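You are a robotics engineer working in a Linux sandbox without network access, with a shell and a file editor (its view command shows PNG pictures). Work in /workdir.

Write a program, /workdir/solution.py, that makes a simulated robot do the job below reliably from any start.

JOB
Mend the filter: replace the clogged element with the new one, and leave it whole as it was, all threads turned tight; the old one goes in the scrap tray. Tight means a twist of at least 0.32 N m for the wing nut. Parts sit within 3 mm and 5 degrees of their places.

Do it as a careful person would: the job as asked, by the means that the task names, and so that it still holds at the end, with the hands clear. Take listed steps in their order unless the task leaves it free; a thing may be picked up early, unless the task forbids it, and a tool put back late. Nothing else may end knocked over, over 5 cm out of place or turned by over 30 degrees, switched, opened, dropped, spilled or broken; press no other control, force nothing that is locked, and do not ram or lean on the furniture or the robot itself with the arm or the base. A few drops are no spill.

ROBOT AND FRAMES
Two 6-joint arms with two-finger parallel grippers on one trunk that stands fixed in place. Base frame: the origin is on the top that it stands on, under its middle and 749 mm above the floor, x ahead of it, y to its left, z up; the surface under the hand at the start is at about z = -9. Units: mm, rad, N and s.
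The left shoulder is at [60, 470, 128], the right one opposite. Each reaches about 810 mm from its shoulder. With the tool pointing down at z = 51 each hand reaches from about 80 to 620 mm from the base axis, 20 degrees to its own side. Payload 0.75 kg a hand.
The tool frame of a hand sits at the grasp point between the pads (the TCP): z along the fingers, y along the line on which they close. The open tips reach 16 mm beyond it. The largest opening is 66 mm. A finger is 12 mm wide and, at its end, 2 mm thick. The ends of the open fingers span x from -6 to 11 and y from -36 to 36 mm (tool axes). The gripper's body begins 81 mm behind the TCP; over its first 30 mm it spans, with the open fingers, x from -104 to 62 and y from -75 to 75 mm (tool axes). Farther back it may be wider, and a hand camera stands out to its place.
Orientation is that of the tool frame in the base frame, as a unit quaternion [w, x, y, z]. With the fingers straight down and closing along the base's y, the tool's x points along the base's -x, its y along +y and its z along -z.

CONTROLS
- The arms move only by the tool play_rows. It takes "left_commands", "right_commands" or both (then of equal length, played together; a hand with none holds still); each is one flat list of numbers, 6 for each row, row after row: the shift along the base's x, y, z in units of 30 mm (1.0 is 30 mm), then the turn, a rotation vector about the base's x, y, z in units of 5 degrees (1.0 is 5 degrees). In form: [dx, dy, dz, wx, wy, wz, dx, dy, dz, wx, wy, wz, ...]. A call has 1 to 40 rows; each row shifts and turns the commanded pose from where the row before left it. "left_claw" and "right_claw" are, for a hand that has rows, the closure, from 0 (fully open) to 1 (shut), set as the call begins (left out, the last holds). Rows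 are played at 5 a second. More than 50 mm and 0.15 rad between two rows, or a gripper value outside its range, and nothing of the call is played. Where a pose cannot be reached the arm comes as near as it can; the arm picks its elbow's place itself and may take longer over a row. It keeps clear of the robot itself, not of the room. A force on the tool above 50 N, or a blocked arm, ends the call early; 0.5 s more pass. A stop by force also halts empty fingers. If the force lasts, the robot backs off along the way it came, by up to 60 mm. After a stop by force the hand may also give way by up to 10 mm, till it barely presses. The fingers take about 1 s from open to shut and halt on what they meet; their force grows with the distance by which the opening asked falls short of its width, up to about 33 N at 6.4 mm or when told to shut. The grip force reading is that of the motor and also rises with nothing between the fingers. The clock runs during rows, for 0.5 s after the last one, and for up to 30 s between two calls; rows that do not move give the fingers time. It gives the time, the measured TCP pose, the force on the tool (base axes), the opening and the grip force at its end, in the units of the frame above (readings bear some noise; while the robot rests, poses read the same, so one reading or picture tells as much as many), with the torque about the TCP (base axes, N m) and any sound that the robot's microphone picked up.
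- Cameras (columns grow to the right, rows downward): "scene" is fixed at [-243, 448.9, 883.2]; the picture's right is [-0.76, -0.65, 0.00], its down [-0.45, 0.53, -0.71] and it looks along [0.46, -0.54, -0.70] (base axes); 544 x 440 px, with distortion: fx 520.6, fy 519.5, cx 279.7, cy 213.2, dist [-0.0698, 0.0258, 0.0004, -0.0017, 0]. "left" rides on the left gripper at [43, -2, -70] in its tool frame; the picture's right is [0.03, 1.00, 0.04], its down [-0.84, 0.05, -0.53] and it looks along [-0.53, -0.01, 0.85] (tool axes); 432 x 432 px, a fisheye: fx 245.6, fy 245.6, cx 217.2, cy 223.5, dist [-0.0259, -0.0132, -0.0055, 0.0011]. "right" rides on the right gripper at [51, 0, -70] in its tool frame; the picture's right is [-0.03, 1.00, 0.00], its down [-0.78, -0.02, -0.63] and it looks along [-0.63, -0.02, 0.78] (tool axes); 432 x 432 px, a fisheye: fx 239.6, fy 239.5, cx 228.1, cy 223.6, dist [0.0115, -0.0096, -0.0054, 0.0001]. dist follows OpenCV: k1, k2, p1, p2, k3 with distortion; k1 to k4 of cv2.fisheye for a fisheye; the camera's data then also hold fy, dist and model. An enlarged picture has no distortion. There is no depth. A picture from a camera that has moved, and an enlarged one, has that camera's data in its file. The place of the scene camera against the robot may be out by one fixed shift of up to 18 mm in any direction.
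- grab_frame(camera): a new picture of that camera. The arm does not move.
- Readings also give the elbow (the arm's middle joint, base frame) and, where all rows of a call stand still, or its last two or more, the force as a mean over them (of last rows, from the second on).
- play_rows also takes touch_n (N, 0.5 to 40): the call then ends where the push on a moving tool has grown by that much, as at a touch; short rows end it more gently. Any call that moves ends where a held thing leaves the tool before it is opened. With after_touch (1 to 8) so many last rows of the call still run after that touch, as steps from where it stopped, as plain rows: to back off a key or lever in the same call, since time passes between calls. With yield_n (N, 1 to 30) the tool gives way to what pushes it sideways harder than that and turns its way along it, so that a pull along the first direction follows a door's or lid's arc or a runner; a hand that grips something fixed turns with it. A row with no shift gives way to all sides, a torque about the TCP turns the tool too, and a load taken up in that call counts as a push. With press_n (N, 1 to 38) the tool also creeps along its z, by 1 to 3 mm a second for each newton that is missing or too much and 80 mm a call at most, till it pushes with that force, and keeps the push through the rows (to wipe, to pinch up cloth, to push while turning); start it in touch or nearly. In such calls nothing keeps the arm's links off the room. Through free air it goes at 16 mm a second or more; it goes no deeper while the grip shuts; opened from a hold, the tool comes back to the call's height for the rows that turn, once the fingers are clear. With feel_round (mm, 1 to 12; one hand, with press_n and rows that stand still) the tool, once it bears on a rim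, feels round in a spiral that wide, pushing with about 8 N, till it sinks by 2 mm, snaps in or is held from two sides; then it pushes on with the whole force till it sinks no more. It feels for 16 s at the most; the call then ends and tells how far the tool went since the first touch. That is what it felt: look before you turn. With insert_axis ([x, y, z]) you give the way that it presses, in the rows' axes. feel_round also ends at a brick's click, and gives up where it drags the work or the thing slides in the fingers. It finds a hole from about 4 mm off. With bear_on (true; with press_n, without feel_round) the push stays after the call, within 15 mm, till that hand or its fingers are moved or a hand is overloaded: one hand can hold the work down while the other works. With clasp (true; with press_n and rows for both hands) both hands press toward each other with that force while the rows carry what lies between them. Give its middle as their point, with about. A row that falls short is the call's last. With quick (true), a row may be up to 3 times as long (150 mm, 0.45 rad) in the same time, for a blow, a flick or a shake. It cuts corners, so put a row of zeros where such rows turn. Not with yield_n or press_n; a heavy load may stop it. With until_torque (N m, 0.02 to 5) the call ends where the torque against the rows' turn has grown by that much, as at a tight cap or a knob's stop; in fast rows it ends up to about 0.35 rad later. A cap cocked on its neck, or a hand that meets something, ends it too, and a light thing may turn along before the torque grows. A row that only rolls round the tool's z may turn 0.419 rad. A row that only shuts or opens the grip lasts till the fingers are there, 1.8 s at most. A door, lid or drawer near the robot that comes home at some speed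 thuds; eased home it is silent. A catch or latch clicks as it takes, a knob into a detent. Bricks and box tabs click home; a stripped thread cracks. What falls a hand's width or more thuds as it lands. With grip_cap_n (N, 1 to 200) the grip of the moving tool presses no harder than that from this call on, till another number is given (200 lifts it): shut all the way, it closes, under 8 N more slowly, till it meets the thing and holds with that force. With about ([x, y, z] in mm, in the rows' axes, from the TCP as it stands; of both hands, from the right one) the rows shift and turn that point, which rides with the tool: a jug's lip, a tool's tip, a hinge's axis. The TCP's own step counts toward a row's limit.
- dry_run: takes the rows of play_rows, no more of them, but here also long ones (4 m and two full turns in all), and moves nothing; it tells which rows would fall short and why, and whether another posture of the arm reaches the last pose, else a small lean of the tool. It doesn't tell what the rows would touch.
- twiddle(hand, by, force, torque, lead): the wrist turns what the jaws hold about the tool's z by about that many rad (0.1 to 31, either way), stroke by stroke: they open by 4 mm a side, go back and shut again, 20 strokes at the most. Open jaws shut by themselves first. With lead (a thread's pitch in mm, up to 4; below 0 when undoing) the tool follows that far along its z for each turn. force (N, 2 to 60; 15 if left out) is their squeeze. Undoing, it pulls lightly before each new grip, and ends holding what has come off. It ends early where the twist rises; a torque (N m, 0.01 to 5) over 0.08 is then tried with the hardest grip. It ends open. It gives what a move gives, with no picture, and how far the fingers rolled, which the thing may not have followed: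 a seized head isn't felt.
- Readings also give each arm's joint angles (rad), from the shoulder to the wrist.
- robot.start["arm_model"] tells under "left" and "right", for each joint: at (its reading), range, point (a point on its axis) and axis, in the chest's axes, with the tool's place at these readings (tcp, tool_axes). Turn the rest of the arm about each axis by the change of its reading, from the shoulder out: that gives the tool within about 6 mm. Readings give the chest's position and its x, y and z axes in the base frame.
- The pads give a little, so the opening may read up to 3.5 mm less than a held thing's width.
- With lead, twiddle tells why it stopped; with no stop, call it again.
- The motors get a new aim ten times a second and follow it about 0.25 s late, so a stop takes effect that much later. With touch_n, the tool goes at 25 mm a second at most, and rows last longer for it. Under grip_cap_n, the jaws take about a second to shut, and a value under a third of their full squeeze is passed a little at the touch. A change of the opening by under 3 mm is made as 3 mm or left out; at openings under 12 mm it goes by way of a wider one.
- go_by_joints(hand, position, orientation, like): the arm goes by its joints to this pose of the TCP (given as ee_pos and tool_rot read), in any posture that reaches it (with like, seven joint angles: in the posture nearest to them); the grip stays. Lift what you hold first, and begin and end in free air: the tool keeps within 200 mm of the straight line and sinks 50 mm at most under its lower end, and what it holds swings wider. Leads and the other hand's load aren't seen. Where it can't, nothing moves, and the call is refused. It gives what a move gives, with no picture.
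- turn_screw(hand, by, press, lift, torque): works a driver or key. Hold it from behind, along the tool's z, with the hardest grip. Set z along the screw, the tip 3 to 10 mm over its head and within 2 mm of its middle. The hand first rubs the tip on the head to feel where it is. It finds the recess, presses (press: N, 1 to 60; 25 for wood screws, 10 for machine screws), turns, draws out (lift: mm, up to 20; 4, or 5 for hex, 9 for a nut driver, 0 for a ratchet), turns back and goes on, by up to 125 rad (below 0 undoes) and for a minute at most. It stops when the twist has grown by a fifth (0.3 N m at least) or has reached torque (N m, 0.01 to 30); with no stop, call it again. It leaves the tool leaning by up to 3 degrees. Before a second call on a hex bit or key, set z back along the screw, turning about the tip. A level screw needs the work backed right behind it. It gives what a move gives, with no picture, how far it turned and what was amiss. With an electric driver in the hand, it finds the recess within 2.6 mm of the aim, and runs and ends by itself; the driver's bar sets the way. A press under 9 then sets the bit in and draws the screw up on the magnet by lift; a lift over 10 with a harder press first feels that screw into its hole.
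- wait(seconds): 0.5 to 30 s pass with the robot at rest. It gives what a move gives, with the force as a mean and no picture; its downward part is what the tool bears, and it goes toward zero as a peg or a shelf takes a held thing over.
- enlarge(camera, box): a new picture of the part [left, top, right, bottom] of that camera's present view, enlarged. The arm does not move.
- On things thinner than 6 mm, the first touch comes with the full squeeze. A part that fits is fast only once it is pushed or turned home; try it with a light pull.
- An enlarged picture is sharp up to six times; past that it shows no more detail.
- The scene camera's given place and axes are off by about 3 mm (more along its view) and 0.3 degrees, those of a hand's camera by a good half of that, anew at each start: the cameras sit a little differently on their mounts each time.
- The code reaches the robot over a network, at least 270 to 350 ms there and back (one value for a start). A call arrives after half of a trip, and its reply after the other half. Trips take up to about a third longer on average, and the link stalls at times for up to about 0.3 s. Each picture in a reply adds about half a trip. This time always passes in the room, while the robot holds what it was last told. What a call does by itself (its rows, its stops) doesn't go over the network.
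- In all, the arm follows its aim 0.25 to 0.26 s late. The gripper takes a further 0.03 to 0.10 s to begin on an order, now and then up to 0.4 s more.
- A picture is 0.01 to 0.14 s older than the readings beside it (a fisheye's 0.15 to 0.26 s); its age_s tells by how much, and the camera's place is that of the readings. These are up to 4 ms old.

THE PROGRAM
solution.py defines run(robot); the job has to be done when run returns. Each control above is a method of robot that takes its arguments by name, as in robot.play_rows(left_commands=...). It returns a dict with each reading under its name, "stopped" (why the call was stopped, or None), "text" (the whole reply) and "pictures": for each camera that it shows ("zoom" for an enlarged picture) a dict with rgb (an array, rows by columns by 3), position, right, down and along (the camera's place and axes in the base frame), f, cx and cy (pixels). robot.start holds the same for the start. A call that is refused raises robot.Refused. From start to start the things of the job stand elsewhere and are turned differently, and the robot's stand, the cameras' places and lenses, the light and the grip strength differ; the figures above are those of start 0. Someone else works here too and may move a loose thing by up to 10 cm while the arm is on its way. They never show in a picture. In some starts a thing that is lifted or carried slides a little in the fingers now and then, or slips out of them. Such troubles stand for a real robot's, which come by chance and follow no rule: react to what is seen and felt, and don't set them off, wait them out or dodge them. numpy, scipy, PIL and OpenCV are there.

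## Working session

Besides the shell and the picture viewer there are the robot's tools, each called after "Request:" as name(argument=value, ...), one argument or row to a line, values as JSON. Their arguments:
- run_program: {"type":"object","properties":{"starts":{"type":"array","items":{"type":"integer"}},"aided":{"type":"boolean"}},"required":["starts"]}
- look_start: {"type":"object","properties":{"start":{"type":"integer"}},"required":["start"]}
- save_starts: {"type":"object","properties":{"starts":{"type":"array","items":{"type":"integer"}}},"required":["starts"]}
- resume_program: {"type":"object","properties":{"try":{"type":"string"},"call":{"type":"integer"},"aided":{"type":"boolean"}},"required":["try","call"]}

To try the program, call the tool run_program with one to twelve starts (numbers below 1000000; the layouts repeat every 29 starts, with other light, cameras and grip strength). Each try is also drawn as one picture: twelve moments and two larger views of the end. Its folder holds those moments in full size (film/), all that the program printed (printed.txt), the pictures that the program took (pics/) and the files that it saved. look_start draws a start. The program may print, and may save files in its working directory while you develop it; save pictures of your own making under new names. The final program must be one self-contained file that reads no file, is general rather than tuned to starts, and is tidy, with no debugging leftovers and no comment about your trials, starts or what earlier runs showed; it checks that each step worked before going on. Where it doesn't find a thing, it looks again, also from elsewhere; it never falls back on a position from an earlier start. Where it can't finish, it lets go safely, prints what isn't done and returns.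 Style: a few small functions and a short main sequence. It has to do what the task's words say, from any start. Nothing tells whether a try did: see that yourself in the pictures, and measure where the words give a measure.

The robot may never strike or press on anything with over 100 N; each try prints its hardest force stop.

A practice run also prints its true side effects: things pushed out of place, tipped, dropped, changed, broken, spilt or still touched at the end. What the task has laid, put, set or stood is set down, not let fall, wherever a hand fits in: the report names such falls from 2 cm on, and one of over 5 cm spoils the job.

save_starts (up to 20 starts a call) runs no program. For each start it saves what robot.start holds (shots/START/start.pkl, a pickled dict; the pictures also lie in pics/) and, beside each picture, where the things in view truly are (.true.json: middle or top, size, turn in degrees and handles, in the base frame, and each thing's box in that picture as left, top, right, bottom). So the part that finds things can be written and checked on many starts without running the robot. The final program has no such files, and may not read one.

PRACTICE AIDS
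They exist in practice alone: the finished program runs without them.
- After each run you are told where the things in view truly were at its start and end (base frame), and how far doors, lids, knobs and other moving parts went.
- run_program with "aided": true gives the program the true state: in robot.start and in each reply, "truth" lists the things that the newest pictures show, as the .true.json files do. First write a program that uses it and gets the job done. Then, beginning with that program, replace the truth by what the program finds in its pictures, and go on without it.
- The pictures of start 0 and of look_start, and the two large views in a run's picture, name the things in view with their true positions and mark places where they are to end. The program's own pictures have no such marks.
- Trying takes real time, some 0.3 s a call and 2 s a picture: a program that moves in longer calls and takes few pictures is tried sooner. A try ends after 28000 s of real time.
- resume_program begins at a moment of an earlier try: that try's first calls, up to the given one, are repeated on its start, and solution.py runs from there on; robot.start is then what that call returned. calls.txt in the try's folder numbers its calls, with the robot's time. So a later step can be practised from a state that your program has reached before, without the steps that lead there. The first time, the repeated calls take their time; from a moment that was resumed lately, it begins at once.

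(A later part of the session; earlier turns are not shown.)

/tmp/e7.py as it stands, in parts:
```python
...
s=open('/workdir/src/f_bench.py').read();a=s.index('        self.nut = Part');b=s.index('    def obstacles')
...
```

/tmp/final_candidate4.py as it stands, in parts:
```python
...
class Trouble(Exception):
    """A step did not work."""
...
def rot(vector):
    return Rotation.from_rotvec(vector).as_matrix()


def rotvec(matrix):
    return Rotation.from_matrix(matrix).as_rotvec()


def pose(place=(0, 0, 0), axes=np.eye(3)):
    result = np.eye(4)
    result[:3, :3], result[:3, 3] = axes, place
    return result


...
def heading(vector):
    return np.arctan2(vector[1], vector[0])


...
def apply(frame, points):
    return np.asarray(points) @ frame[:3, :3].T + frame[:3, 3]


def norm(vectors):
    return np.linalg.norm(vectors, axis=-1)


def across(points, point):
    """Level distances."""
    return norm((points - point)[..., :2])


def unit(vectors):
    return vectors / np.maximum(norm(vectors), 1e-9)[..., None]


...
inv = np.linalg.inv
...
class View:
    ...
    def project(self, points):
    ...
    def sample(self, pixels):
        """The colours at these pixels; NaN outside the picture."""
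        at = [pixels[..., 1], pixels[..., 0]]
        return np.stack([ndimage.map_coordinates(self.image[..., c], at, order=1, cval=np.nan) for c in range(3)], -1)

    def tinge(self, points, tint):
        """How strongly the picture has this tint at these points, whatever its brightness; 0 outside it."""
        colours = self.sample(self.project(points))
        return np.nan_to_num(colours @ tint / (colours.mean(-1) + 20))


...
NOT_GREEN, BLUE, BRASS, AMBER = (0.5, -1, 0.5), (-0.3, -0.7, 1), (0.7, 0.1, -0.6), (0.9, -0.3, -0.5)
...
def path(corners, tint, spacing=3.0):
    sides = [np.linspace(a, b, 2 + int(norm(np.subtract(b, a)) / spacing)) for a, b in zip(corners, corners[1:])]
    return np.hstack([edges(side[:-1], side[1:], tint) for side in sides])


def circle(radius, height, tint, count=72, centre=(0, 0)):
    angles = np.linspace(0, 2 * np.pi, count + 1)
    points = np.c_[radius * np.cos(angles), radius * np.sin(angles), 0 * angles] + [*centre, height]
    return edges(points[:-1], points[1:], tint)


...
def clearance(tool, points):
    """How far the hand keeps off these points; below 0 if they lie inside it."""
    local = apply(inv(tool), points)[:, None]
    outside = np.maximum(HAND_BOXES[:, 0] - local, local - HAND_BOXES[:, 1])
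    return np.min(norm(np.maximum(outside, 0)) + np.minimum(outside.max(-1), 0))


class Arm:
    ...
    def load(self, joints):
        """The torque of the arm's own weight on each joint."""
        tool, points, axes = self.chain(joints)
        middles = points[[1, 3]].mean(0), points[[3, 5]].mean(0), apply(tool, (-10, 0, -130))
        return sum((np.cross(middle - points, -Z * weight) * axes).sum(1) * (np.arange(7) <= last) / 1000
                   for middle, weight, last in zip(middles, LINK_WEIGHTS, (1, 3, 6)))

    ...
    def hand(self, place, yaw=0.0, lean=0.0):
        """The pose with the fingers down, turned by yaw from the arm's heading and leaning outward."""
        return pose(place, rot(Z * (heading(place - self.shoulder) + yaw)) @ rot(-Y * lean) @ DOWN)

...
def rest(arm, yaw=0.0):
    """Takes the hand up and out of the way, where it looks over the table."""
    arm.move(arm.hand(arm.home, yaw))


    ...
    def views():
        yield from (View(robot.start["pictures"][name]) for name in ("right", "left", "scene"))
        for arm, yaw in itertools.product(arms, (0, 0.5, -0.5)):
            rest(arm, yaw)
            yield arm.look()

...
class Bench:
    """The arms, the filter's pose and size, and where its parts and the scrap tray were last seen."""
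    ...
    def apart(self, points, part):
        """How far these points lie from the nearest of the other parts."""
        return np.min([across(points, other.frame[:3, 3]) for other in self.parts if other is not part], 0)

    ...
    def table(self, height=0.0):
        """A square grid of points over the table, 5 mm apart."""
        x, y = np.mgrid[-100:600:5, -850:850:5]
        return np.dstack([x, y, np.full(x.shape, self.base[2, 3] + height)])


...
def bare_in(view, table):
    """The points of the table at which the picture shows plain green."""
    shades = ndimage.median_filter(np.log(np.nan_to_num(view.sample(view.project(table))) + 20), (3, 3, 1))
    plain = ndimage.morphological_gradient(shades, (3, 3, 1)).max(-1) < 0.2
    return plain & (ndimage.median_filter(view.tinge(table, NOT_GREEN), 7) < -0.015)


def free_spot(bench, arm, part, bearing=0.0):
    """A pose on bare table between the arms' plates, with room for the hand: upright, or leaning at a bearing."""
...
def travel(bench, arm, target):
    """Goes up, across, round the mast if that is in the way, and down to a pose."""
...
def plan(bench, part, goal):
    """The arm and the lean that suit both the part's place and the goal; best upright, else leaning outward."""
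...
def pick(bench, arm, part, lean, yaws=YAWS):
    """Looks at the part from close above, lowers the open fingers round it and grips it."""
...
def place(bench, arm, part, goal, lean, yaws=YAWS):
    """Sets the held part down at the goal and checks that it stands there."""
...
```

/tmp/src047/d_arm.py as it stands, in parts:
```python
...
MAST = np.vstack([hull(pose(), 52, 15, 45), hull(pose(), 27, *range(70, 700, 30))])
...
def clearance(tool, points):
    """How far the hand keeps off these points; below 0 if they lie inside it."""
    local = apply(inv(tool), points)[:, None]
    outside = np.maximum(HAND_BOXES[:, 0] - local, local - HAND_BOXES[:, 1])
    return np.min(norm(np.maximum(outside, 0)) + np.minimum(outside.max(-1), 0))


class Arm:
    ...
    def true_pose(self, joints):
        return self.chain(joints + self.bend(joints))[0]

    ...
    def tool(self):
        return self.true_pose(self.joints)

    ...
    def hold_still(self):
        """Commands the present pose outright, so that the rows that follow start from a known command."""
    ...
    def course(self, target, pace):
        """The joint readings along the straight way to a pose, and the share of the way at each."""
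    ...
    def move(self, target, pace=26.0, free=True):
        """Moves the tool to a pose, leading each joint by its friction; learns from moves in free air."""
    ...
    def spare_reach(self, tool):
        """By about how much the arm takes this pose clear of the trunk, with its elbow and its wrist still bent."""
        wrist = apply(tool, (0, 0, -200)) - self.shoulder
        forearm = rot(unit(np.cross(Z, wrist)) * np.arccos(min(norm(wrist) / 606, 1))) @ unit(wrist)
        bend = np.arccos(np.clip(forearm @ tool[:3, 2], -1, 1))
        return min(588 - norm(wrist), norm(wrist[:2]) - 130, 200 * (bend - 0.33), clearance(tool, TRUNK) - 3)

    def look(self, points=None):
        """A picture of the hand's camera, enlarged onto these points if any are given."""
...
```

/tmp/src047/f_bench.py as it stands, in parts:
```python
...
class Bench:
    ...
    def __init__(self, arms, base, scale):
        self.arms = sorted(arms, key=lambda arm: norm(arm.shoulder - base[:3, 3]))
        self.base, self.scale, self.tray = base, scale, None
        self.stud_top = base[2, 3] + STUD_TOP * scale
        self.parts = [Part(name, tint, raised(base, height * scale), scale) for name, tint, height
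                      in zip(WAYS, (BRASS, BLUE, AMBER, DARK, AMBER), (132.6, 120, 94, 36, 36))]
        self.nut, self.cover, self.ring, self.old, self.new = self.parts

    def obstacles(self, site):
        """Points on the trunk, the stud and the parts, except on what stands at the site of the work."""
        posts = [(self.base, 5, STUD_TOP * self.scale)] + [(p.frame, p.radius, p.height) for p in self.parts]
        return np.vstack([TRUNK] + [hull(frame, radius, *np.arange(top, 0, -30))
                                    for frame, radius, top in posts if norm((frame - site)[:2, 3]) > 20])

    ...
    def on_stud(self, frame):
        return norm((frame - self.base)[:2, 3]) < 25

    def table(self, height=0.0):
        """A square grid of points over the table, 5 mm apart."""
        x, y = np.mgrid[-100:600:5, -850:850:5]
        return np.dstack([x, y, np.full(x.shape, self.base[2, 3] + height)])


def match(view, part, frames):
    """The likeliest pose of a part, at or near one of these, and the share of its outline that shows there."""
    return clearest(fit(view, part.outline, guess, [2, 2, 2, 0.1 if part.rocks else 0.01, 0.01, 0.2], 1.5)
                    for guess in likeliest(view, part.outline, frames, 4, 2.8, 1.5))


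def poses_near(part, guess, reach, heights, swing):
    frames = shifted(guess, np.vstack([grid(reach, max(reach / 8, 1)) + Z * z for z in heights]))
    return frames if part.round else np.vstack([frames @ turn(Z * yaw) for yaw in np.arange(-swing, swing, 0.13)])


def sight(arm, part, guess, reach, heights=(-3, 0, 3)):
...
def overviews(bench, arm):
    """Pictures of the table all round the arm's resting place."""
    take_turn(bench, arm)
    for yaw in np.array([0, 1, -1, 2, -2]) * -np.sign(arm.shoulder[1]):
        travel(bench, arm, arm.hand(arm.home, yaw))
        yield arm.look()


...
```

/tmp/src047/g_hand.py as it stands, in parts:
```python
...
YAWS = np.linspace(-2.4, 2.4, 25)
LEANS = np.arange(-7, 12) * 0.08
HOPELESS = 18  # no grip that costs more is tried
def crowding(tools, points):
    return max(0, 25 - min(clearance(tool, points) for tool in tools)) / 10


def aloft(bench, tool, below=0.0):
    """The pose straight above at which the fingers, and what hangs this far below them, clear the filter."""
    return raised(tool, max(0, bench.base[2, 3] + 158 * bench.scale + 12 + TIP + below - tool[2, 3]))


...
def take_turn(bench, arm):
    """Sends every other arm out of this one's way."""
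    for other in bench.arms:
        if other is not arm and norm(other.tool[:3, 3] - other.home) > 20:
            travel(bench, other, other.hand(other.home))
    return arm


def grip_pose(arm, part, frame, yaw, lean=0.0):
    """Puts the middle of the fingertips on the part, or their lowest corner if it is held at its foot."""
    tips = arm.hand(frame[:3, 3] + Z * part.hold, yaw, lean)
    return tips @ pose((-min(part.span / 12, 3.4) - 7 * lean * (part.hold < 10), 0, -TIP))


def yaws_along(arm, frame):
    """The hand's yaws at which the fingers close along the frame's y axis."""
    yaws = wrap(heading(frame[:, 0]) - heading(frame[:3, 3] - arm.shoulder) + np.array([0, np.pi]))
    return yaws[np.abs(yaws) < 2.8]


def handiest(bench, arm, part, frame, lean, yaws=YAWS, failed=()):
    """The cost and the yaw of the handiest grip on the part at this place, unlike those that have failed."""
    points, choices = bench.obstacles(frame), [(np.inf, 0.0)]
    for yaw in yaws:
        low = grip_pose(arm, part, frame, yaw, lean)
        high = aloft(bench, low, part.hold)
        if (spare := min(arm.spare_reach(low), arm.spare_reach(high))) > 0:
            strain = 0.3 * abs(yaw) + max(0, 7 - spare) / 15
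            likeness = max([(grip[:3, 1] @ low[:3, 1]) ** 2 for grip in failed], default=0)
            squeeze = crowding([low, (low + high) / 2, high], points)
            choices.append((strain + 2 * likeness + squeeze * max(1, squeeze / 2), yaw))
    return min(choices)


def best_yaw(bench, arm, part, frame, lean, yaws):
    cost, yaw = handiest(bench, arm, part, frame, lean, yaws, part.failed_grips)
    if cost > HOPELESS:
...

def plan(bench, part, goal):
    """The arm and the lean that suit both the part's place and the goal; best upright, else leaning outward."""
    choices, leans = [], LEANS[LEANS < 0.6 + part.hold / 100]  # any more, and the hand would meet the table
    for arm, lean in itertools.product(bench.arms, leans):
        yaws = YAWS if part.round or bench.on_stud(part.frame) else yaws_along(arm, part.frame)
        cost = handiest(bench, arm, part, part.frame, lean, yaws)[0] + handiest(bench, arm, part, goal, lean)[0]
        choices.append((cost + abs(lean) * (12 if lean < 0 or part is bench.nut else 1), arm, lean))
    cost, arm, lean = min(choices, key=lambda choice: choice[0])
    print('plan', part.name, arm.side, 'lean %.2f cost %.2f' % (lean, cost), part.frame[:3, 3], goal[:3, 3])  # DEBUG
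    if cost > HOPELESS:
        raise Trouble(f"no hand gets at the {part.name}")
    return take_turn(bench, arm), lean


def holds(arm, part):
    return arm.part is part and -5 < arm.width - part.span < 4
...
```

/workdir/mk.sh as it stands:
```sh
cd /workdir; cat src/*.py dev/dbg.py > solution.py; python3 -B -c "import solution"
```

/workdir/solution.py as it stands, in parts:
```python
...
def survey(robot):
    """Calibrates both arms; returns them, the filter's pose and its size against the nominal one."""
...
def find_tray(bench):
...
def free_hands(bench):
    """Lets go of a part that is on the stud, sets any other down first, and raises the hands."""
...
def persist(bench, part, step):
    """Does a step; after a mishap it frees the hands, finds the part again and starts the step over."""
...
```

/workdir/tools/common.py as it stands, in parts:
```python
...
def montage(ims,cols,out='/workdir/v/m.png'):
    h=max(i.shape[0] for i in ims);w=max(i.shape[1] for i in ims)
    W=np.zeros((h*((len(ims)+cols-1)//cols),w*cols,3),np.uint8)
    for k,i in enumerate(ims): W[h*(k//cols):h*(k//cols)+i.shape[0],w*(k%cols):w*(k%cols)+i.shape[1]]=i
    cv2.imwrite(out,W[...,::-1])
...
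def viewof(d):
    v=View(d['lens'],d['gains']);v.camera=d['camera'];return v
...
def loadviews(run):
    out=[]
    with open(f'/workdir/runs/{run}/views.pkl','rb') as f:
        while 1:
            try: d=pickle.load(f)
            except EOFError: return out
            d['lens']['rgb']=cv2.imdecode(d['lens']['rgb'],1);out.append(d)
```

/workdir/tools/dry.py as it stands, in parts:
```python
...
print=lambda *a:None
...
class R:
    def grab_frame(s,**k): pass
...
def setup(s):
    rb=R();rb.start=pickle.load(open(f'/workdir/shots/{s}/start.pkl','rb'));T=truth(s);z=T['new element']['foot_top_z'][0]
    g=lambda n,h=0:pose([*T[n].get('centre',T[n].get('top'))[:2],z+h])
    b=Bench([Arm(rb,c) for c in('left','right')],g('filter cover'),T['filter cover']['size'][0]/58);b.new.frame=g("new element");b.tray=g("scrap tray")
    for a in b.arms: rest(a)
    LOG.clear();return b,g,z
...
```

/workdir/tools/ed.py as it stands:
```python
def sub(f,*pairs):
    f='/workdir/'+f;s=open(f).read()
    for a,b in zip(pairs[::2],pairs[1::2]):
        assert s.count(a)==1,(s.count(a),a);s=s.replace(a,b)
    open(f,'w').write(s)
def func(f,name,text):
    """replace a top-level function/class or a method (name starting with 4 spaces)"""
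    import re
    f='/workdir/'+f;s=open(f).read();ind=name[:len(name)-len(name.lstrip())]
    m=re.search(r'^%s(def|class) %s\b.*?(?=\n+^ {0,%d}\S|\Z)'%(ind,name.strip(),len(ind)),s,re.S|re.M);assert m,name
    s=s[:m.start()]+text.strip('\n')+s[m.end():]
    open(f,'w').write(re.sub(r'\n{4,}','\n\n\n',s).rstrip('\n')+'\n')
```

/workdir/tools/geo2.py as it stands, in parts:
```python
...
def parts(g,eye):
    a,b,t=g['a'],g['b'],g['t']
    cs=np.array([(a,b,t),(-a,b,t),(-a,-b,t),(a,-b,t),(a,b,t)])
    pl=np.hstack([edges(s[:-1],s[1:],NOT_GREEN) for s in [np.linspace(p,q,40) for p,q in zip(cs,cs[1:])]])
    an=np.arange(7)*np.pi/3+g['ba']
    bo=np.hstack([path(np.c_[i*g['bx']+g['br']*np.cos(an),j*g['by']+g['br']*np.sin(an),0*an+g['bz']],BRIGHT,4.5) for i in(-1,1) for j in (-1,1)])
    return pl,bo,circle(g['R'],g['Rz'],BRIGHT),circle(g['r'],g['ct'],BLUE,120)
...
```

```bash
cd /workdir; cat > tools/leaf.py <<'E'
"""clearance of the hand to leaflet, boxes and bottle along parking paths (also for moved parts)"""
src=open('/workdir/tools/dry.py').read().split("if __name__")[0];exec(src)
def clutter(s):
    T={}
    for f in glob.glob('/workdir/shots/*/pics/000_*.true.json'):
        if int(f.split('/')[3])%29==s:
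            for t in json.load(open(f))['things']:
                if 'centre' in t: T[t['name'],tuple(np.round(np.array(t['centre'])/40))]=t
    P=[];B=[]
    for (n,_),t in T.items():
        if n not in('leaflet','test oil bottle','diesel filter box'): continue
        w,d,h=t['size'];F=pose(t['centre'],rot(Z*np.radians(t['yaw'])));B.append((F,w/2,d/2))
        if n=='leaflet': P+=[apply(F,[(u*w/2,-d/2+v*h*.49,(v-.5)*h) for u in np.linspace(-1,1,16) for v in np.linspace(0,1,15)])]
        else: P+=[apply(F,[(u*w/2,k*d/2,v*h/2) for u in(-1,0,1) for k in(-1,1) for v in(-1,0,.5,1)])]
    return np.vstack(P),B
if __name__=='__main__':
  done=set();k0,kn,N=map(int,sys.argv[1:4])
  for f in sorted(glob.glob('/workdir/runs/0[234]*/views.pkl'),key=os.path.getsize,reverse=True):
    run=f.split('/')[-2];s=int(run.split('start')[1].split('_')[0])%29
    if s in done or s%kn!=k0 or run>'048': continue
    done.add(s);rs=np.random.RandomState(s);V=loadviews(run);b,g,z=setup(s);a=b.arms[0];P,B=clutter(s);U={}
    for d in V: d['side']==a.side and U.setdefault(round(heading(d['camera'][:,0])*2),d)
    overviews=lambda b,a:map(viewof,U.values())
    def go(p,goal):
        for x in b.arms: x.part=None;x.joints=np.array(x.robot.start[x.side+'_joint angles']);rest(x)
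        LOG.clear()
        try: x,l=plan(b,p,goal);pick(b,x,p,l);place(b,x,p,goal,l);travel(b,x,x.hand(x.home))
        except Trouble: return 'F'
        return round(min(clearance(t,P) for x in LOG for t in x[2]))
    out=[]
    for p in b.parts[:3]:
        sp=free_spot(b,a,p);out.append('(%d,%d)%s'%(*sp[:2,3],go(p,sp)));p.frame=sp
    b.old.frame=b.tray;b.new.frame=b.new.seat;out.append('|')
    for p in b.parts[2::-1]:
        sp=p.frame
        for k in range(N):
            e=sp[:3,3]+rot(Z*(k+rs.rand())*6.28/N)@X*rs.uniform(60,100)
            if np.abs(np.abs(e[:2])-(50,470)).max()<125 or b.apart(e,p)<75 or norm(e)<90 or any((np.abs(apply(inv(F),e)[:2])<(w+35,d+35)).all() for F,w,d in B): continue
            p.frame=pose(e,rot(Z*rs.uniform(0,6.3)));c=go(p,p.seat)
            if c=='F' or c<5: out.append('%s(%d,%d)%s'%(p.name[0],*e[:2],c))
        p.frame=p.seat
    builtins.print(s,len(U),*out,flush=True)
E
cd tools; for k in 0 1; do OMP_NUM_THREADS=1 timeout 570 python3 leaf.py $k 2 5 > /tmp/mc$k.txt 2>&1 & done; wait; cat /tmp/mc[01].txt
```

```text
28 5 (385,340)32 (365,495)73 (480,400)38 | s(505,303)-16 s(549,397)-2 w(378,275)-2 w(448,310)4
10 6 (360,-515)44 (470,-500)7 (5,-185)73 | c(533,-438)-20 c(404,-440)-30 c(541,-537)-8 w(427,-451)-10
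14 5 (15,175)159 (435,480)-1 (310,95)20 | c(481,517)-10 c(383,430)-6 c(499,451)-22
26 5 (65,-180)71 (175,-190)69 (365,-490)59 | c(266,-154)-2
12 5 (95,-175)114 (365,-490)78 (415,-370)4 | s(393,-313)-28
18 5 (135,-165)66 (350,-270)55 (335,-380)47 | c(421,-259)3
24 5 (125,165)99 (210,235)65 (10,190)86 | c(305,231)-3
2 1 (125,-170)195 (360,-510)167 (330,-375)144 |
22 5 (360,-500)106 (445,-430)32 (295,-205)78 | s(371,-184)-8 s(382,-226)-15 c(406,-369)-15
0 1 (340,-370)83 (365,-490)93 (60,-185)82 |
6 2 (255,-265)39 (360,-515)75 (335,-395)6 | s(366,-328)-28 s(351,-332)-15
16 2 (345,-365)5 (345,-515)84 (455,-385)27 | s(532,-362)-10 s(473,-313)-36 w(379,-312)-29 w(366,-280)-30 w(408,-380)3
20 1 (330,-325)46 (365,-475)41 (10,-190)90 | c(429,-472)-7 w(386,-260)2
4 1 (325,-305)43 (70,-180)133 (365,-500)115 | w(405,-346)-3
8 1 (320,-310)48 (365,-500)100 (140,-245)129 | s(112,-322)F
27 5 (125,175)160 (10,190)148 (135,65)138 |
3 5 (35,-185)149 (305,-515)23 (-30,-275)128 |
23 5 (120,170)136 (150,60)124 (10,200)115 |
7 5 (360,-505)39 (425,-415)11 (5,-190)154 | c(453,-352)-19 c(378,-374)-15
25 3 (360,-515)-7 (70,-140)106 (-15,-210)95 | w(426,-475)-19 w(296,-455)2 w(281,-493)2 w(359,-608)-1 w(394,-593)-7
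21 5 (330,-515)42 (265,-315)25 (445,-515)10 | s(516,-510)-19 w(383,-474)-14 w(326,-441)-16
5 2 (360,505)81 (385,305)-4 (480,365)22 | s(571,391)2 s(515,282)-11 c(346,246)-4 c(416,246)-44
9 7 (380,-270)41 (340,-375)102 (270,-285)140 | w(457,-210)-10 w(450,-307)-3
19 4 (360,-505)67 (470,-500)-5 (5,-180)166 | c(523,-461)-13 c(455,-413)-49 c(524,-571)-5 w(399,-456)-5
11 1 (350,-515)44 (245,-290)32 (310,-410)1 | s(369,-396)-25 s(370,-431)-7
1 1 (155,-150)173 (320,-290)160 (345,-400)150 |
15 2 (325,-335)53 (355,-515)82 (30,-185)90 | w(400,-305)-15
13 1 (115,-175)211 (340,-350)116 (360,-505)171 |
17 2 (310,-300)39 (360,-505)91 (420,-310)13 | s(495,-280)2 s(440,-220)-62
```

```bash
cd /workdir; cat > tools/front.py <<'E'
exec(open('/workdir/tools/leaf.py').read().split("\nif __name__=='__main__':")[0])
done=set();ims=[]
for f in sorted(glob.glob('/workdir/runs/0[234]*/views.pkl'),key=os.path.getsize,reverse=True):
    run=f.split('/')[-2];s=int(run.split('start')[1].split('_')[0])%29
    if s in done or len(done)>=12: continue
    done.add(s);V=loadviews(run);b=Bench([],V[0]['base'],1);P,B=clutter(s);U={}
    for d in V: U.setdefault((d['side'],round(heading(d['camera'][:,0])*2)),d)
    T=b.table();bare=np.any([bare_in(viewof(d),T) for d in U.values()],0);op=ndimage.binary_opening(bare,iterations=3)
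    im=np.zeros((*bare.shape,3),np.uint8);im[bare]=(90,90,0);im[op]=(0,130,0)
    im=cv2.resize(im,None,fx=1.2,fy=1.2,interpolation=0)
    for p in P: cv2.circle(im,(int((p[1]+850)/5*1.2),int((p[0]+100)/5*1.2)),0,(255,255,255))
    ims.append(cv2.putText(im[::-1,::-1].copy(),'%d n%d'%(s,len(U)),(2,12),0,.4,(255,255,0)))
montage(ims,3)
E
cd tools; python3 front.py
```

```text
(no output)
```

View /workdir/v/m.png

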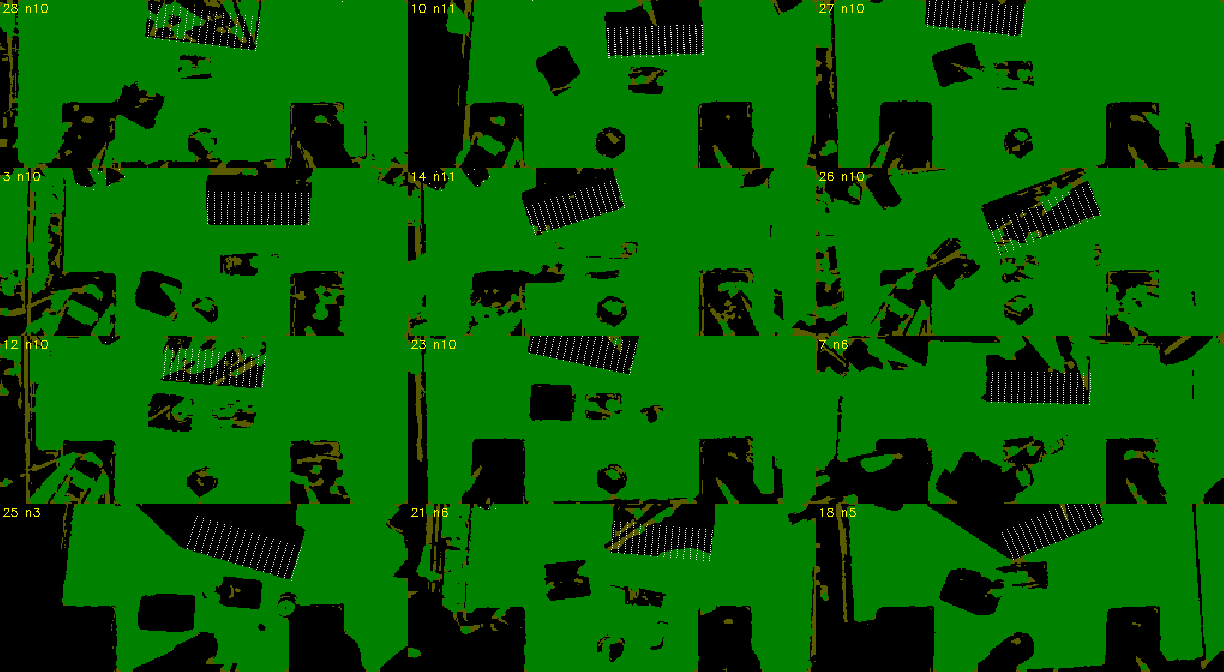

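```bash
cd /workdir/tools; python3 - <<'E'
from ed import *
func('src/f_bench.py','bare_in','''
def bare_in(view, table):
    """The points of the table at which the picture shows plain green, and not the dark fingers."""
    shades = ndimage.median_filter(np.log(np.nan_to_num(view.sample(view.project(table))) + 20), (3, 3, 1))
    plain = ndimage.morphological_gradient(shades, (3, 3, 1)).max(-1) < 0.2
    lit = shades[..., 1] > np.median(shades[across(table, view.camera[:3, 3]) < 200, 1]) - 0.42
    return plain & lit & (ndimage.median_filter(view.tinge(table, NOT_GREEN), 7) < -0.015)
''')
E
python3 front.py; python3 - <<'E'
from common import *
import builtins
R=[]
for f in sorted(glob.glob('/workdir/runs/0[34]*/views.pkl')):
    run=f.split('/')[-2];V=loadviews(run);b=Bench([],V[0]['base'],1);T=b.table()
    for d in V[:3]:
        v=viewof(d);sh=np.log(np.nan_to_num(v.sample(v.project(T)))+20)[...,1];r=across(T,v.camera[:3,3]);m=np.median(sh[r<200])
        g=ndimage.binary_erosion((v.tinge(T,NOT_GREEN)<-.06)&(r<330)&(T[...,0]>-50)&(np.abs(T[...,1])<600),iterations=2)
        fg=np.log(np.r_[v.image[330:350,60:80,1].ravel(),v.image[330:350,360:380,1].ravel()]+20)
        if g.any(): R.append((np.percentile(sh[g],1)-m,np.median(fg)-m))
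builtins.print(len(R),np.percentile(R,[0,1,5,50,95,99,100],axis=0).T)
E
```

```text
234 [[-0.89 -0.8  -0.41 -0.21 -0.13 -0.09 -0.04]
 [-1.43 -1.38 -1.34 -1.09 -0.82  0.04  0.09]]
```

View /workdir/v/m.png

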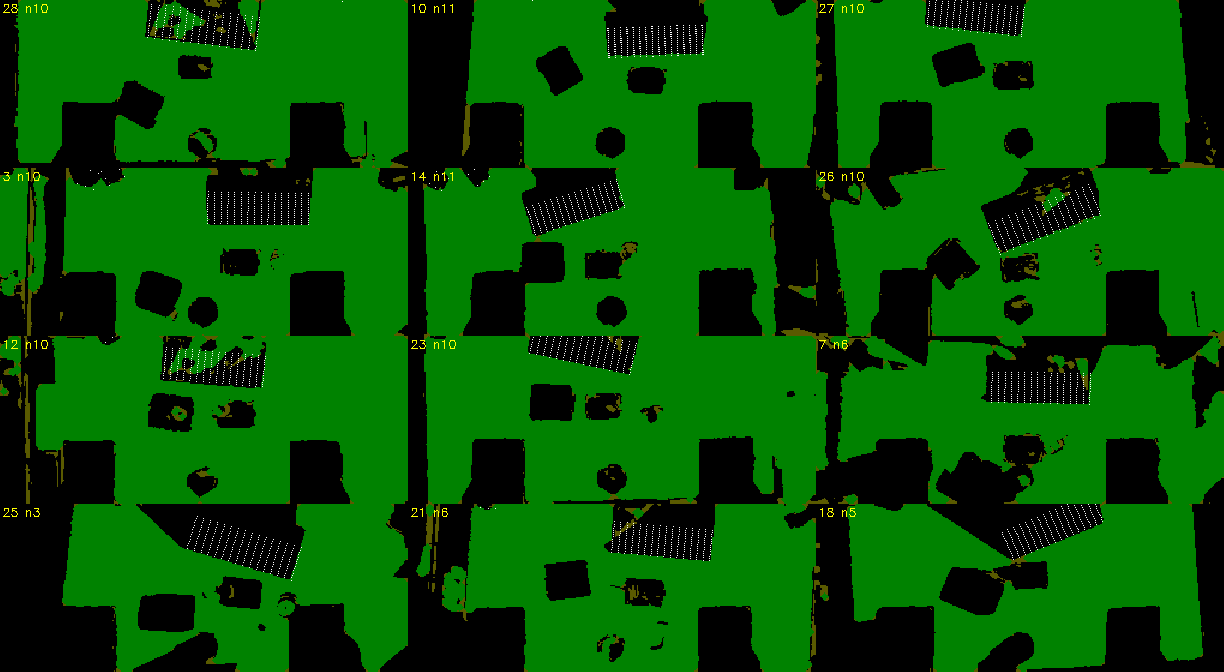

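```bash
cd /workdir/tools; python3 - <<'E'
from ed import *
func('src/f_bench.py','bare_in','''
def bare_in(view, table):
    """The points of the table at which the picture shows plain green, neither as dark as a finger nor paper-white."""
    shades = ndimage.median_filter(np.log(np.nan_to_num(view.sample(view.project(table))) + 20), (3, 3, 1))
    plain = ndimage.morphological_gradient(shades, (3, 3, 1)).max(-1) < 0.2
    light = shades[..., 1] - np.median(shades[across(table, view.camera[:3, 3]) < 200, 1])
    return plain & (-0.6 < light) & (light < 0.4) & (ndimage.median_filter(view.tinge(table, NOT_GREEN), 7) < -0.015)
''')
sub('src/f_bench.py','''        self.nut, self.cover, self.ring, self.old, self.new = self.parts
''','''        self.nut, self.cover, self.ring, self.old, self.new = self.parts
        self.covered, self.backdrop = self.table()[..., 0] > 240, None
''','''        return np.dstack([x, y, np.full(x.shape, self.base[2, 3] + height)])
''','''        return np.dstack([x, y, np.full(x.shape, self.base[2, 3] + height)])

    def note(self, view):
        """Updates the backdrop: whatever else stands ahead is taken to rise from its near edge, like the leaflet."""
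        points = self.table()
        self.covered &= ~bare_in(view, points)
        other = self.covered & (self.apart(points, None) > 60)
        for frame in (self.base, self.tray):
            other &= frame is None or across(points, frame[:3, 3]) > 115
        other = ndimage.binary_opening(other, iterations=2)
        points[..., 2] += np.minimum(11 * other.cumsum(0), 290)
        self.backdrop = points[::3, ::3][other[::3, ::3]]
        return view
''','''        travel(bench, arm, arm.hand(arm.home, yaw))
        yield arm.look()''','''        travel(bench, arm, arm.hand(arm.home, yaw))
        yield bench.note(arm.look())''','> 240, None','> 240, np.empty((0, 3))')
sub('src/d_arm.py','np.minimum(outside.max(-1), 0))','np.minimum(outside.max(-1), 0), initial=np.inf)')
func('src/g_hand.py','travel','''
def cross_over(bench, arm, end):
    """Moves the raised hand to a pose; bends the way if the straight one passes the mast or the backdrop."""
    way = [arm.true_pose(joints) for joints in arm.course(end, 50)[0]]
    ends = way[0], end
    if crowding(way, MAST) > crowding(ends, MAST) + 0.3:
        detour = way[len(way) // 2]
        detour[:2, 3] = 230 * unit(sum(unit(tool[:2, 3]) for tool in ends))
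        arm.move(detour)
    elif crowding(way, bench.backdrop) > crowding(ends, bench.backdrop) + 0.3:
        detour = min(way, key=lambda tool: clearance(tool, bench.backdrop))
        inward = (arm.shoulder - detour[:3, 3]) * [1, 1, 0]
        arm.move(pose(unit(inward) * np.clip(norm(inward) - 170, 0, 80)) @ detour)
    arm.move(end)


def travel(bench, arm, target):
    """Goes up, across and down to a pose."""
    if norm((target - arm.tool)[:2, 3]) > 10 or norm(rotvec(target[:3, :3] @ arm.tool[:3, :3].T)) > 0.2:
        below = arm.part.hold if arm.part else 0
        start = aloft(bench, arm.tool, below)
        if (start - arm.tool)[2, 3] > 2:
            arm.move(start, 15, free=False)
        cross_over(bench, arm, aloft(bench, target, below))
        if arm.part is None:
            arm.hold_still()
    arm.move(target, 15)
''')
func('src/g_hand.py','handiest','''
def handiest(bench, arm, part, frame, lean, yaws=YAWS, failed=()):
    """The cost and the yaw of the handiest grip on the part at this place, unlike those that have failed."""
    points, choices = bench.obstacles(frame), [(np.inf, 0.0)]
    on_table = not bench.on_stud(frame) and frame is not bench.tray
    backdrop = bench.backdrop[on_table & (across(bench.backdrop, frame[:3, 3]) < 220)]
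    for yaw in yaws:
        low = grip_pose(arm, part, frame, yaw, lean)
        high = aloft(bench, low, part.hold)
        if (spare := min(arm.spare_reach(low), arm.spare_reach(high))) > 0:
            strain = 0.3 * abs(yaw) + max(0, 7 - spare) / 15
            likeness = max([(grip[:3, 1] @ low[:3, 1]) ** 2 for grip in failed], default=0)
            squeeze, brush = (crowding([low, (low + high) / 2, high], things) for things in (points, backdrop))
            choices.append((strain + 2 * likeness + squeeze * max(1, squeeze / 2) + brush, yaw))
    return min(choices)
''')
sub('tools/leaf.py',"    overviews=lambda b,a:map(viewof,U.values())\n","    overviews=lambda b,a:map(b.note,map(viewof,U.values()));[b.note(viewof(d)) for d in V[:2]]\n",
"return round(min(clearance(t,P) for x in LOG for t in x[2]))","LE.append(l);return round(min(clearance(t,P) for x in LOG for t in x[2]))","    out=[]\n","    out=[];LE=[]\n","*out,flush","*out,'leans',np.round(LE[:3],2),np.round([l for l in LE[3:] if l],2),flush")
E
for k in 0 1; do OMP_NUM_THREADS=1 timeout 570 python3 leaf.py $k 2 5 > /tmp/mc$k.txt 2>&1 & done; wait; cat /tmp/mc[01].txt | sed 's/\[0. 0. 0.\]//'
```

```text
28 5 (385,340)41 (365,495)73 (480,400)38 | w(448,310)4 leans  [0.56]
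10 6 (360,-515)44 (470,-500)13 (5,-185)73 | c(533,-438)-6 w(427,-451)-10 leans  [0.24 0.32 0.56 0.48]
14 5 (15,175)159 (435,480)13 (310,95)22 | c(499,451)0 leans  [0.48 0.32 0.08 0.4 ]
26 5 (65,-180)71 (175,-190)69 (365,-490)59 | leans  [0.48 0.4  0.4  0.16 0.24]
12 5 (95,-175)114 (365,-490)78 (415,-370)11 | leans [0.   0.   0.16] [ 0.4  -0.08]
18 5 (135,-165)66 (350,-270)55 (335,-380)47 | leans  [0.48 0.32 0.16]
24 5 (125,165)99 (210,235)65 (10,190)86 | leans  [0.32 0.24]
2 1 (125,-170)195 (360,-510)166 (330,-375)144 | leans  [0.48 0.4 ]
22 5 (360,-500)106 (445,-430)32 (295,-205)78 | leans  [0.24 0.32 0.24]
0 1 (340,-370)83 (365,-490)93 (60,-185)82 | leans  [0.4]
6 2 (255,-265)39 (360,-515)75 (335,-395)21 | leans  [0.64 0.48 0.32 0.32]
16 2 (345,-365)17 (345,-515)81 (455,-385)30 | w(379,-312)-2 w(366,-280)-30 w(408,-380)3 leans  [0.64]
20 1 (330,-325)46 (365,-475)41 (10,-190)90 | w(386,-260)2 leans  [0.32 0.32]
4 1 (325,-305)43 (70,-180)133 (365,-500)115 | leans  [0.08 0.32]
8 1 (320,-310)48 (365,-500)100 (140,-245)129 | s(112,-322)F leans  [ 0.48  0.08  0.4  -0.08]
27 5 (125,175)160 (10,190)148 (135,65)138 | leans  [0.32 0.24 0.08]
3 5 (35,-185)149 (305,-515)23 (-30,-275)128 | leans  [-0.16]
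23 5 (120,170)136 (150,60)124 (10,200)115 | leans  [0.16 0.32 0.4  0.48]
7 5 (360,-505)39 (425,-415)11 (5,-190)154 | c(453,-352)-13 c(378,-374)-15 leans  [0.4  0.56]
25 3 (360,-515)11 (70,-140)106 (-15,-210)95 | w(426,-475)-7 w(296,-455)2 w(281,-493)2 leans  [0.56 0.56]
21 5 (330,-515)42 (265,-315)41 (445,-515)25 | w(383,-474)-14 leans [0.   0.16 0.  ] [0.4  0.56 0.08]
5 2 (360,505)81 (385,305)23 (480,365)28 | leans [0.   0.16 0.  ] [0.56 0.32 0.56]
9 7 (380,-270)41 (340,-375)102 (270,-285)140 | w(457,-210)1 leans  [0.08 0.4  0.48]
19 4 (360,-505)67 (470,-500)19 (5,-180)166 | c(455,-413)0 leans  [0.48 0.48 0.56]
11 1 (350,-515)44 (245,-290)44 (310,-410)25 | leans  [0.4  0.24 0.32 0.4  0.24 0.08]
1 1 (155,-150)173 (320,-290)160 (345,-400)150 | leans  [0.16]
15 2 (325,-335)53 (355,-515)82 (30,-185)90 | w(400,-305)-3 leans  [0.24 0.4 ]
13 1 (115,-175)211 (340,-350)116 (360,-505)171 | leans  [0.16 0.08 0.24]
17 2 (310,-300)39 (360,-505)91 (420,-310)38 | s(440,-220)0 leans  [0.4  0.64]
```

```bash
cd /workdir/tools; python3 - <<'E'
from ed import *
func('src/g_hand.py','plan','''
def plan(bench, part, goal):
    """The arm and the lean that suit both the part's place and the goal; best upright, else leaning outward."""
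    most, dislike = (0.5, 6) if part.hold < 10 else (0.9, 1)  # a low grip leaves little room over the table
    choices = []
    for arm, lean in itertools.product(bench.arms, LEANS[LEANS < most]):
        yaws = YAWS if part.round or bench.on_stud(part.frame) else yaws_along(arm, part.frame)
        cost = handiest(bench, arm, part, part.frame, lean, yaws)[0] + handiest(bench, arm, part, goal, lean)[0]
        choices.append((cost + max(dislike * lean, -12 * lean), arm, lean))
    cost, arm, lean = min(choices, key=lambda choice: choice[0])
    print('plan', part.name, arm.side, 'lean %.2f cost %.2f' % (lean, cost), part.frame[:3, 3], goal[:3, 3])  # DEBUG
    if cost > HOPELESS:
        raise Trouble(f"no hand gets at the {part.name}")
    return take_turn(bench, arm), lean
''')
sub('src/g_hand.py','''            squeeze, brush = (crowding([low, (low + high) / 2, high], things) for things in (points, backdrop))
            choices.append((strain + 2 * likeness + squeeze * max(1, squeeze / 2) + brush, yaw))''',
'''            squeeze, brush = (crowding([low, (low + high) / 2, high], things) for things in (points, backdrop))
            cramp = squeeze * max(1, squeeze / 2) + np.interp(brush, (0, 1.5, 4, 10), (0, 0.8, 6, 9))
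            choices.append((strain + 2 * likeness + cramp, yaw))''')
E
for k in 0 1; do OMP_NUM_THREADS=1 timeout 570 python3 leaf.py $k 2 5 > /tmp/mc$k.txt 2>&1 & done; wait; cat /tmp/mc[01].txt | sed 's/\[0. 0. 0.\]//; s/leans  \[\]//'
```

```text
28 5 (385,340)41 (365,495)73 (480,400)38 | w(448,310)4 
10 6 (360,-515)44 (470,-500)13 (5,-185)73 | c(533,-438)-12 c(404,-440)2 w(427,-451)-10 leans  [-0.08 -0.08]
14 5 (15,175)159 (435,480)13 (310,95)20 | c(499,451)0 leans  [0.08]
26 5 (65,-180)71 (175,-190)69 (365,-490)59 | leans  [0.32 0.32]
12 5 (95,-175)114 (365,-490)78 (415,-370)17 | s(393,-313)3 leans  [-0.08]
18 5 (135,-165)66 (350,-270)55 (335,-380)47 | leans  [-0.08  0.32]
24 5 (125,165)99 (210,235)65 (10,190)86 | 
2 1 (125,-170)195 (360,-510)167 (330,-375)144 | leans  [0.4 0.4]
22 5 (360,-500)106 (445,-430)32 (295,-205)78 | 
0 1 (340,-370)83 (365,-490)93 (60,-185)82 | leans  [0.24]
6 2 (255,-265)39 (360,-515)75 (335,-395)21 | s(366,-328)4 leans  [ 0.4   0.24  0.32 -0.16  0.16]
16 2 (345,-365)17 (345,-515)81 (455,-385)29 | s(473,-313)-4 w(379,-312)-2 w(366,-280)-30 w(408,-380)3 leans  [0.48]
20 1 (330,-325)46 (365,-475)41 (10,-190)90 | w(386,-260)2 
4 1 (325,-305)43 (70,-180)133 (365,-500)115 | 
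8 1 (320,-310)48 (365,-500)100 (140,-245)129 | s(112,-322)F leans  [-0.08]
27 5 (125,175)160 (10,190)148 (135,65)138 | leans  [0.32 0.16]
3 5 (35,-185)149 (305,-515)23 (-30,-275)128 | leans  [-0.16]
23 5 (120,170)136 (150,60)124 (10,200)115 | 
7 5 (360,-505)39 (425,-415)11 (5,-190)154 | c(453,-352)-13 c(378,-374)-15 
25 3 (360,-515)11 (70,-140)106 (-15,-210)95 | w(426,-475)-7 w(296,-455)2 w(281,-493)2 leans  [-0.16 -0.16]
21 5 (330,-515)42 (265,-315)41 (445,-515)22 | leans  [-0.32 -0.08]
5 2 (360,505)81 (385,305)44 (480,365)28 | leans  [0.48]
9 7 (380,-270)41 (340,-375)102 (270,-285)140 | w(457,-210)1 leans  [0.32]
19 4 (360,-505)67 (470,-500)19 (5,-180)166 | c(523,-461)-1 c(455,-413)-8 leans  [0.48]
11 1 (350,-515)44 (245,-290)44 (310,-410)25 | 
1 1 (155,-150)173 (320,-290)160 (345,-400)150 | leans  [0.08]
15 2 (325,-335)53 (355,-515)82 (30,-185)90 | w(400,-305)4 leans  [0.4  0.08]
13 1 (115,-175)211 (340,-350)116 (360,-505)171 | leans  [0.24 0.32]
17 2 (310,-300)39 (360,-505)91 (420,-310)31 | s(440,-220)-17 leans  [0.48]
```

```bash
cd /workdir; cat > dev/e14.py <<'E'

def run(robot):
    L=[t for t in robot.start['truth'] if t['name']=='leaflet'][0];C=[t for t in robot.start['truth'] if t['name']=='filter cover'][0]
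    b=Bench(*survey(robot));find_tray(b);a=b.arms[0];sg=-np.sign(a.shoulder[1])
    F=pose(np.array(L['centre'])-C['centre']+b.base[:3,3],rot(Z*np.radians(L['yaw'])));F[2,3]=b.base[2,3];w,d=np.array(L['size'][:2])/2
    def near(u,v):
        g=pose(apply(F,(sg*(w+u),-d+v,0)))
        return partial(shift,destination=lambda bench,part:None if norm((part.frame-g)[:2,3])<15 else g)
    global plan
    _plan=plan
    def plan(bench,part,goal):
        arm,lean=_plan(bench,part,goal)
        return arm,(0.4 if part in(b.ring,b.nut) and not b.on_stud(part.frame) else lean)
    try:
        for part,step in ((b.new,find_upright),(b.nut,near(110,-90)),(b.cover,near(-20,-55)),(b.ring,partial(shift,destination=aside)),(b.ring,partial(shift,destination=on_seat)),(b.cover,partial(shift,destination=on_seat)),(b.nut,tighten)):
            persist(b,part,step)
    except Trouble as t: print('Stopped',t)
    free_hands(b);take_turn(b,None);robot.grab_frame(camera='scene')
E
sh mk.sh; cat dev/e14.py >> solution.py
```

```text
(no output)
```

Request:
run_program(
  starts=[6,16,17,28],
  aided=true,
)

```text
start 6: the program ran to its end; ended at 901 s after 443 calls; force stops 0; side effects: none; picture: runs/049_start6/film.png
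truly, at the start (base frame, mm): new element middle [40.0, -254.0, 19.0], turned -120.0 degrees; sight ring middle [214.0, -70.0, 95.0], turned -93.0 degrees; filter cover middle [214.0, -70.0, 114.0], turned -93.0 degrees; wing nut middle [214.0, -70.0, 135.0], turned 59.0 degrees; clogged element middle [214.0, -70.0, 54.0], turned -93.0 degrees; scrap tray top [145.0, 239.0, -6.0], turned -95.0 degrees; leaflet middle [488.0, -79.0, 127.0], turned -95.0 degrees; scrap tray middle [145.0, 239.0, 7.0], turned -95.0 degrees
truly, at the end (base frame, mm): new element middle [40.0, -254.0, 19.0], turned -120.0 degrees; sight ring middle [215.0, -70.0, 95.0], turned -104.0 degrees; filter cover middle [214.0, -71.0, 114.0], turned -93.0 degrees; wing nut middle [265.0, -390.0, 3.0], turned 38.0 degrees; clogged element middle [215.0, -69.0, 54.0], turned -93.0 degrees; scrap tray top [145.0, 239.0, -6.0], turned -95.0 degrees; scrap tray middle [145.0, 239.0, 7.0], turned -95.0 degrees; leaflet middle [488.0, -79.0, 127.0], turned -95.0 degrees
Mishap: the right hand does not get at the wing nut
Mishap: the right hand does not get at the wing nut
Mishap: the right hand does not get at the wing nut
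Mishap: the right hand does not get at the wing nut
Mishap: the right hand does not get at the wing nut
Mishap: the right hand does not get at the wing nut
Mishap: the right hand does not get at the wing nut
Stopped the wing nut could not be handled

start 16: the program ran to its end; ended at 1260 s after 641 calls; force stops 0; side effects: none; picture: runs/049_start16/film.png
truly, at the start (base frame, mm): new element middle [155.0, -274.0, 28.0], turned -106.0 degrees; sight ring middle [235.0, -138.0, 108.0], turned -88.0 degrees; filter cover middle [235.0, -138.0, 128.0], turned -88.0 degrees; wing nut middle [235.0, -138.0, 148.0], turned -88.0 degrees; clogged element middle [235.0, -138.0, 65.0], turned -88.0 degrees; scrap tray top [209.0, 155.0, 3.0], turned -84.0 degrees; diesel filter box middle [577.0, 419.0, 34.0], turned -112.0 degrees; diesel filter box middle [581.0, 539.0, 34.0], turned -100.0 degrees; leaflet middle [492.0, -68.0, 123.0], turned -101.0 degrees
truly, at the end (base frame, mm): new element middle [155.0, -274.0, 28.0], turned -106.0 degrees; sight ring middle [234.0, -137.0, 108.0], turned -114.0 degrees; filter cover middle [235.0, -139.0, 128.0], turned 16.0 degrees; wing nut middle [235.0, -138.0, 148.0], turned -111.0 degrees; clogged element middle [235.0, -138.0, 65.0], turned -88.0 degrees; scrap tray top [209.0, 155.0, 3.0], turned -84.0 degrees; scrap tray middle [209.0, 155.0, 16.0], turned -84.0 degrees; diesel filter box middle [577.0, 419.0, 34.0], turned -112.0 degrees; leaflet middle [492.0, -68.0, 123.0], turned -101.0 degrees

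start 17: the program ran to its end; ended at 1220 s after 626 calls; force stops 0; side effects: none; picture: runs/049_start17/film.png
truly, at the start (base frame, mm): new element middle [219.0, -194.0, 18.0], turned -108.0 degrees; sight ring middle [210.0, -57.0, 93.0], turned -96.0 degrees; filter cover middle [210.0, -57.0, 113.0], turned -96.0 degrees; wing nut middle [210.0, -57.0, 133.0], turned -134.0 degrees; clogged element middle [210.0, -57.0, 53.0], turned -96.0 degrees; scrap tray top [175.0, 248.0, -6.0], turned -107.0 degrees; leaflet middle [453.0, 21.0, 121.0], turned -89.0 degrees; scrap tray middle [175.0, 248.0, 7.0], turned -107.0 degrees
truly, at the end (base frame, mm): new element middle [219.0, -194.0, 18.0], turned -108.0 degrees; sight ring middle [210.0, -56.0, 93.0], turned -118.0 degrees; filter cover middle [211.0, -56.0, 113.0], turned 46.0 degrees; wing nut middle [210.0, -57.0, 132.0], turned -75.0 degrees; clogged element middle [210.0, -57.0, 53.0], turned -96.0 degrees; scrap tray top [175.0, 248.0, -6.0], turned -107.0 degrees; scrap tray middle [175.0, 248.0, 7.0], turned -107.0 degrees
Mishap: the cover is not where it was expected

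start 28: the program ran to its end; ended at 1392 s after 713 calls; force stops 0; side effects: none; picture: runs/049_start28/film.png
truly, at the start (base frame, mm): new element middle [233.0, -32.0, 21.0], turned 75.0 degrees; sight ring middle [317.0, 29.0, 94.0], turned -89.0 degrees; filter cover middle [317.0, 29.0, 113.0], turned -89.0 degrees; wing nut middle [317.0, 29.0, 131.0], turned -89.0 degrees; clogged element middle [317.0, 29.0, 54.0], turned -89.0 degrees; scrap tray top [164.0, 268.0, -3.0], turned -119.0 degrees; scrap tray middle [164.0, 268.0, 10.0], turned -119.0 degrees; leaflet middle [519.0, -3.0, 136.0], turned -97.0 degrees; test oil bottle middle [639.0, -531.0, 108.0], turned -107.0 degrees
truly, at the end (base frame, mm): new element middle [233.0, -32.0, 21.0], turned 75.0 degrees; sight ring middle [316.0, 29.0, 94.0], turned -150.0 degrees; filter cover middle [317.0, 30.0, 113.0], turned 175.0 degrees; wing nut middle [317.0, 29.0, 131.0], turned -114.0 degrees; clogged element middle [316.0, 29.0, 54.0], turned -127.0 degrees; scrap tray top [164.0, 268.0, -3.0], turned -119.0 degrees; scrap tray middle [164.0, 268.0, 10.0], turned -119.0 degrees
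```

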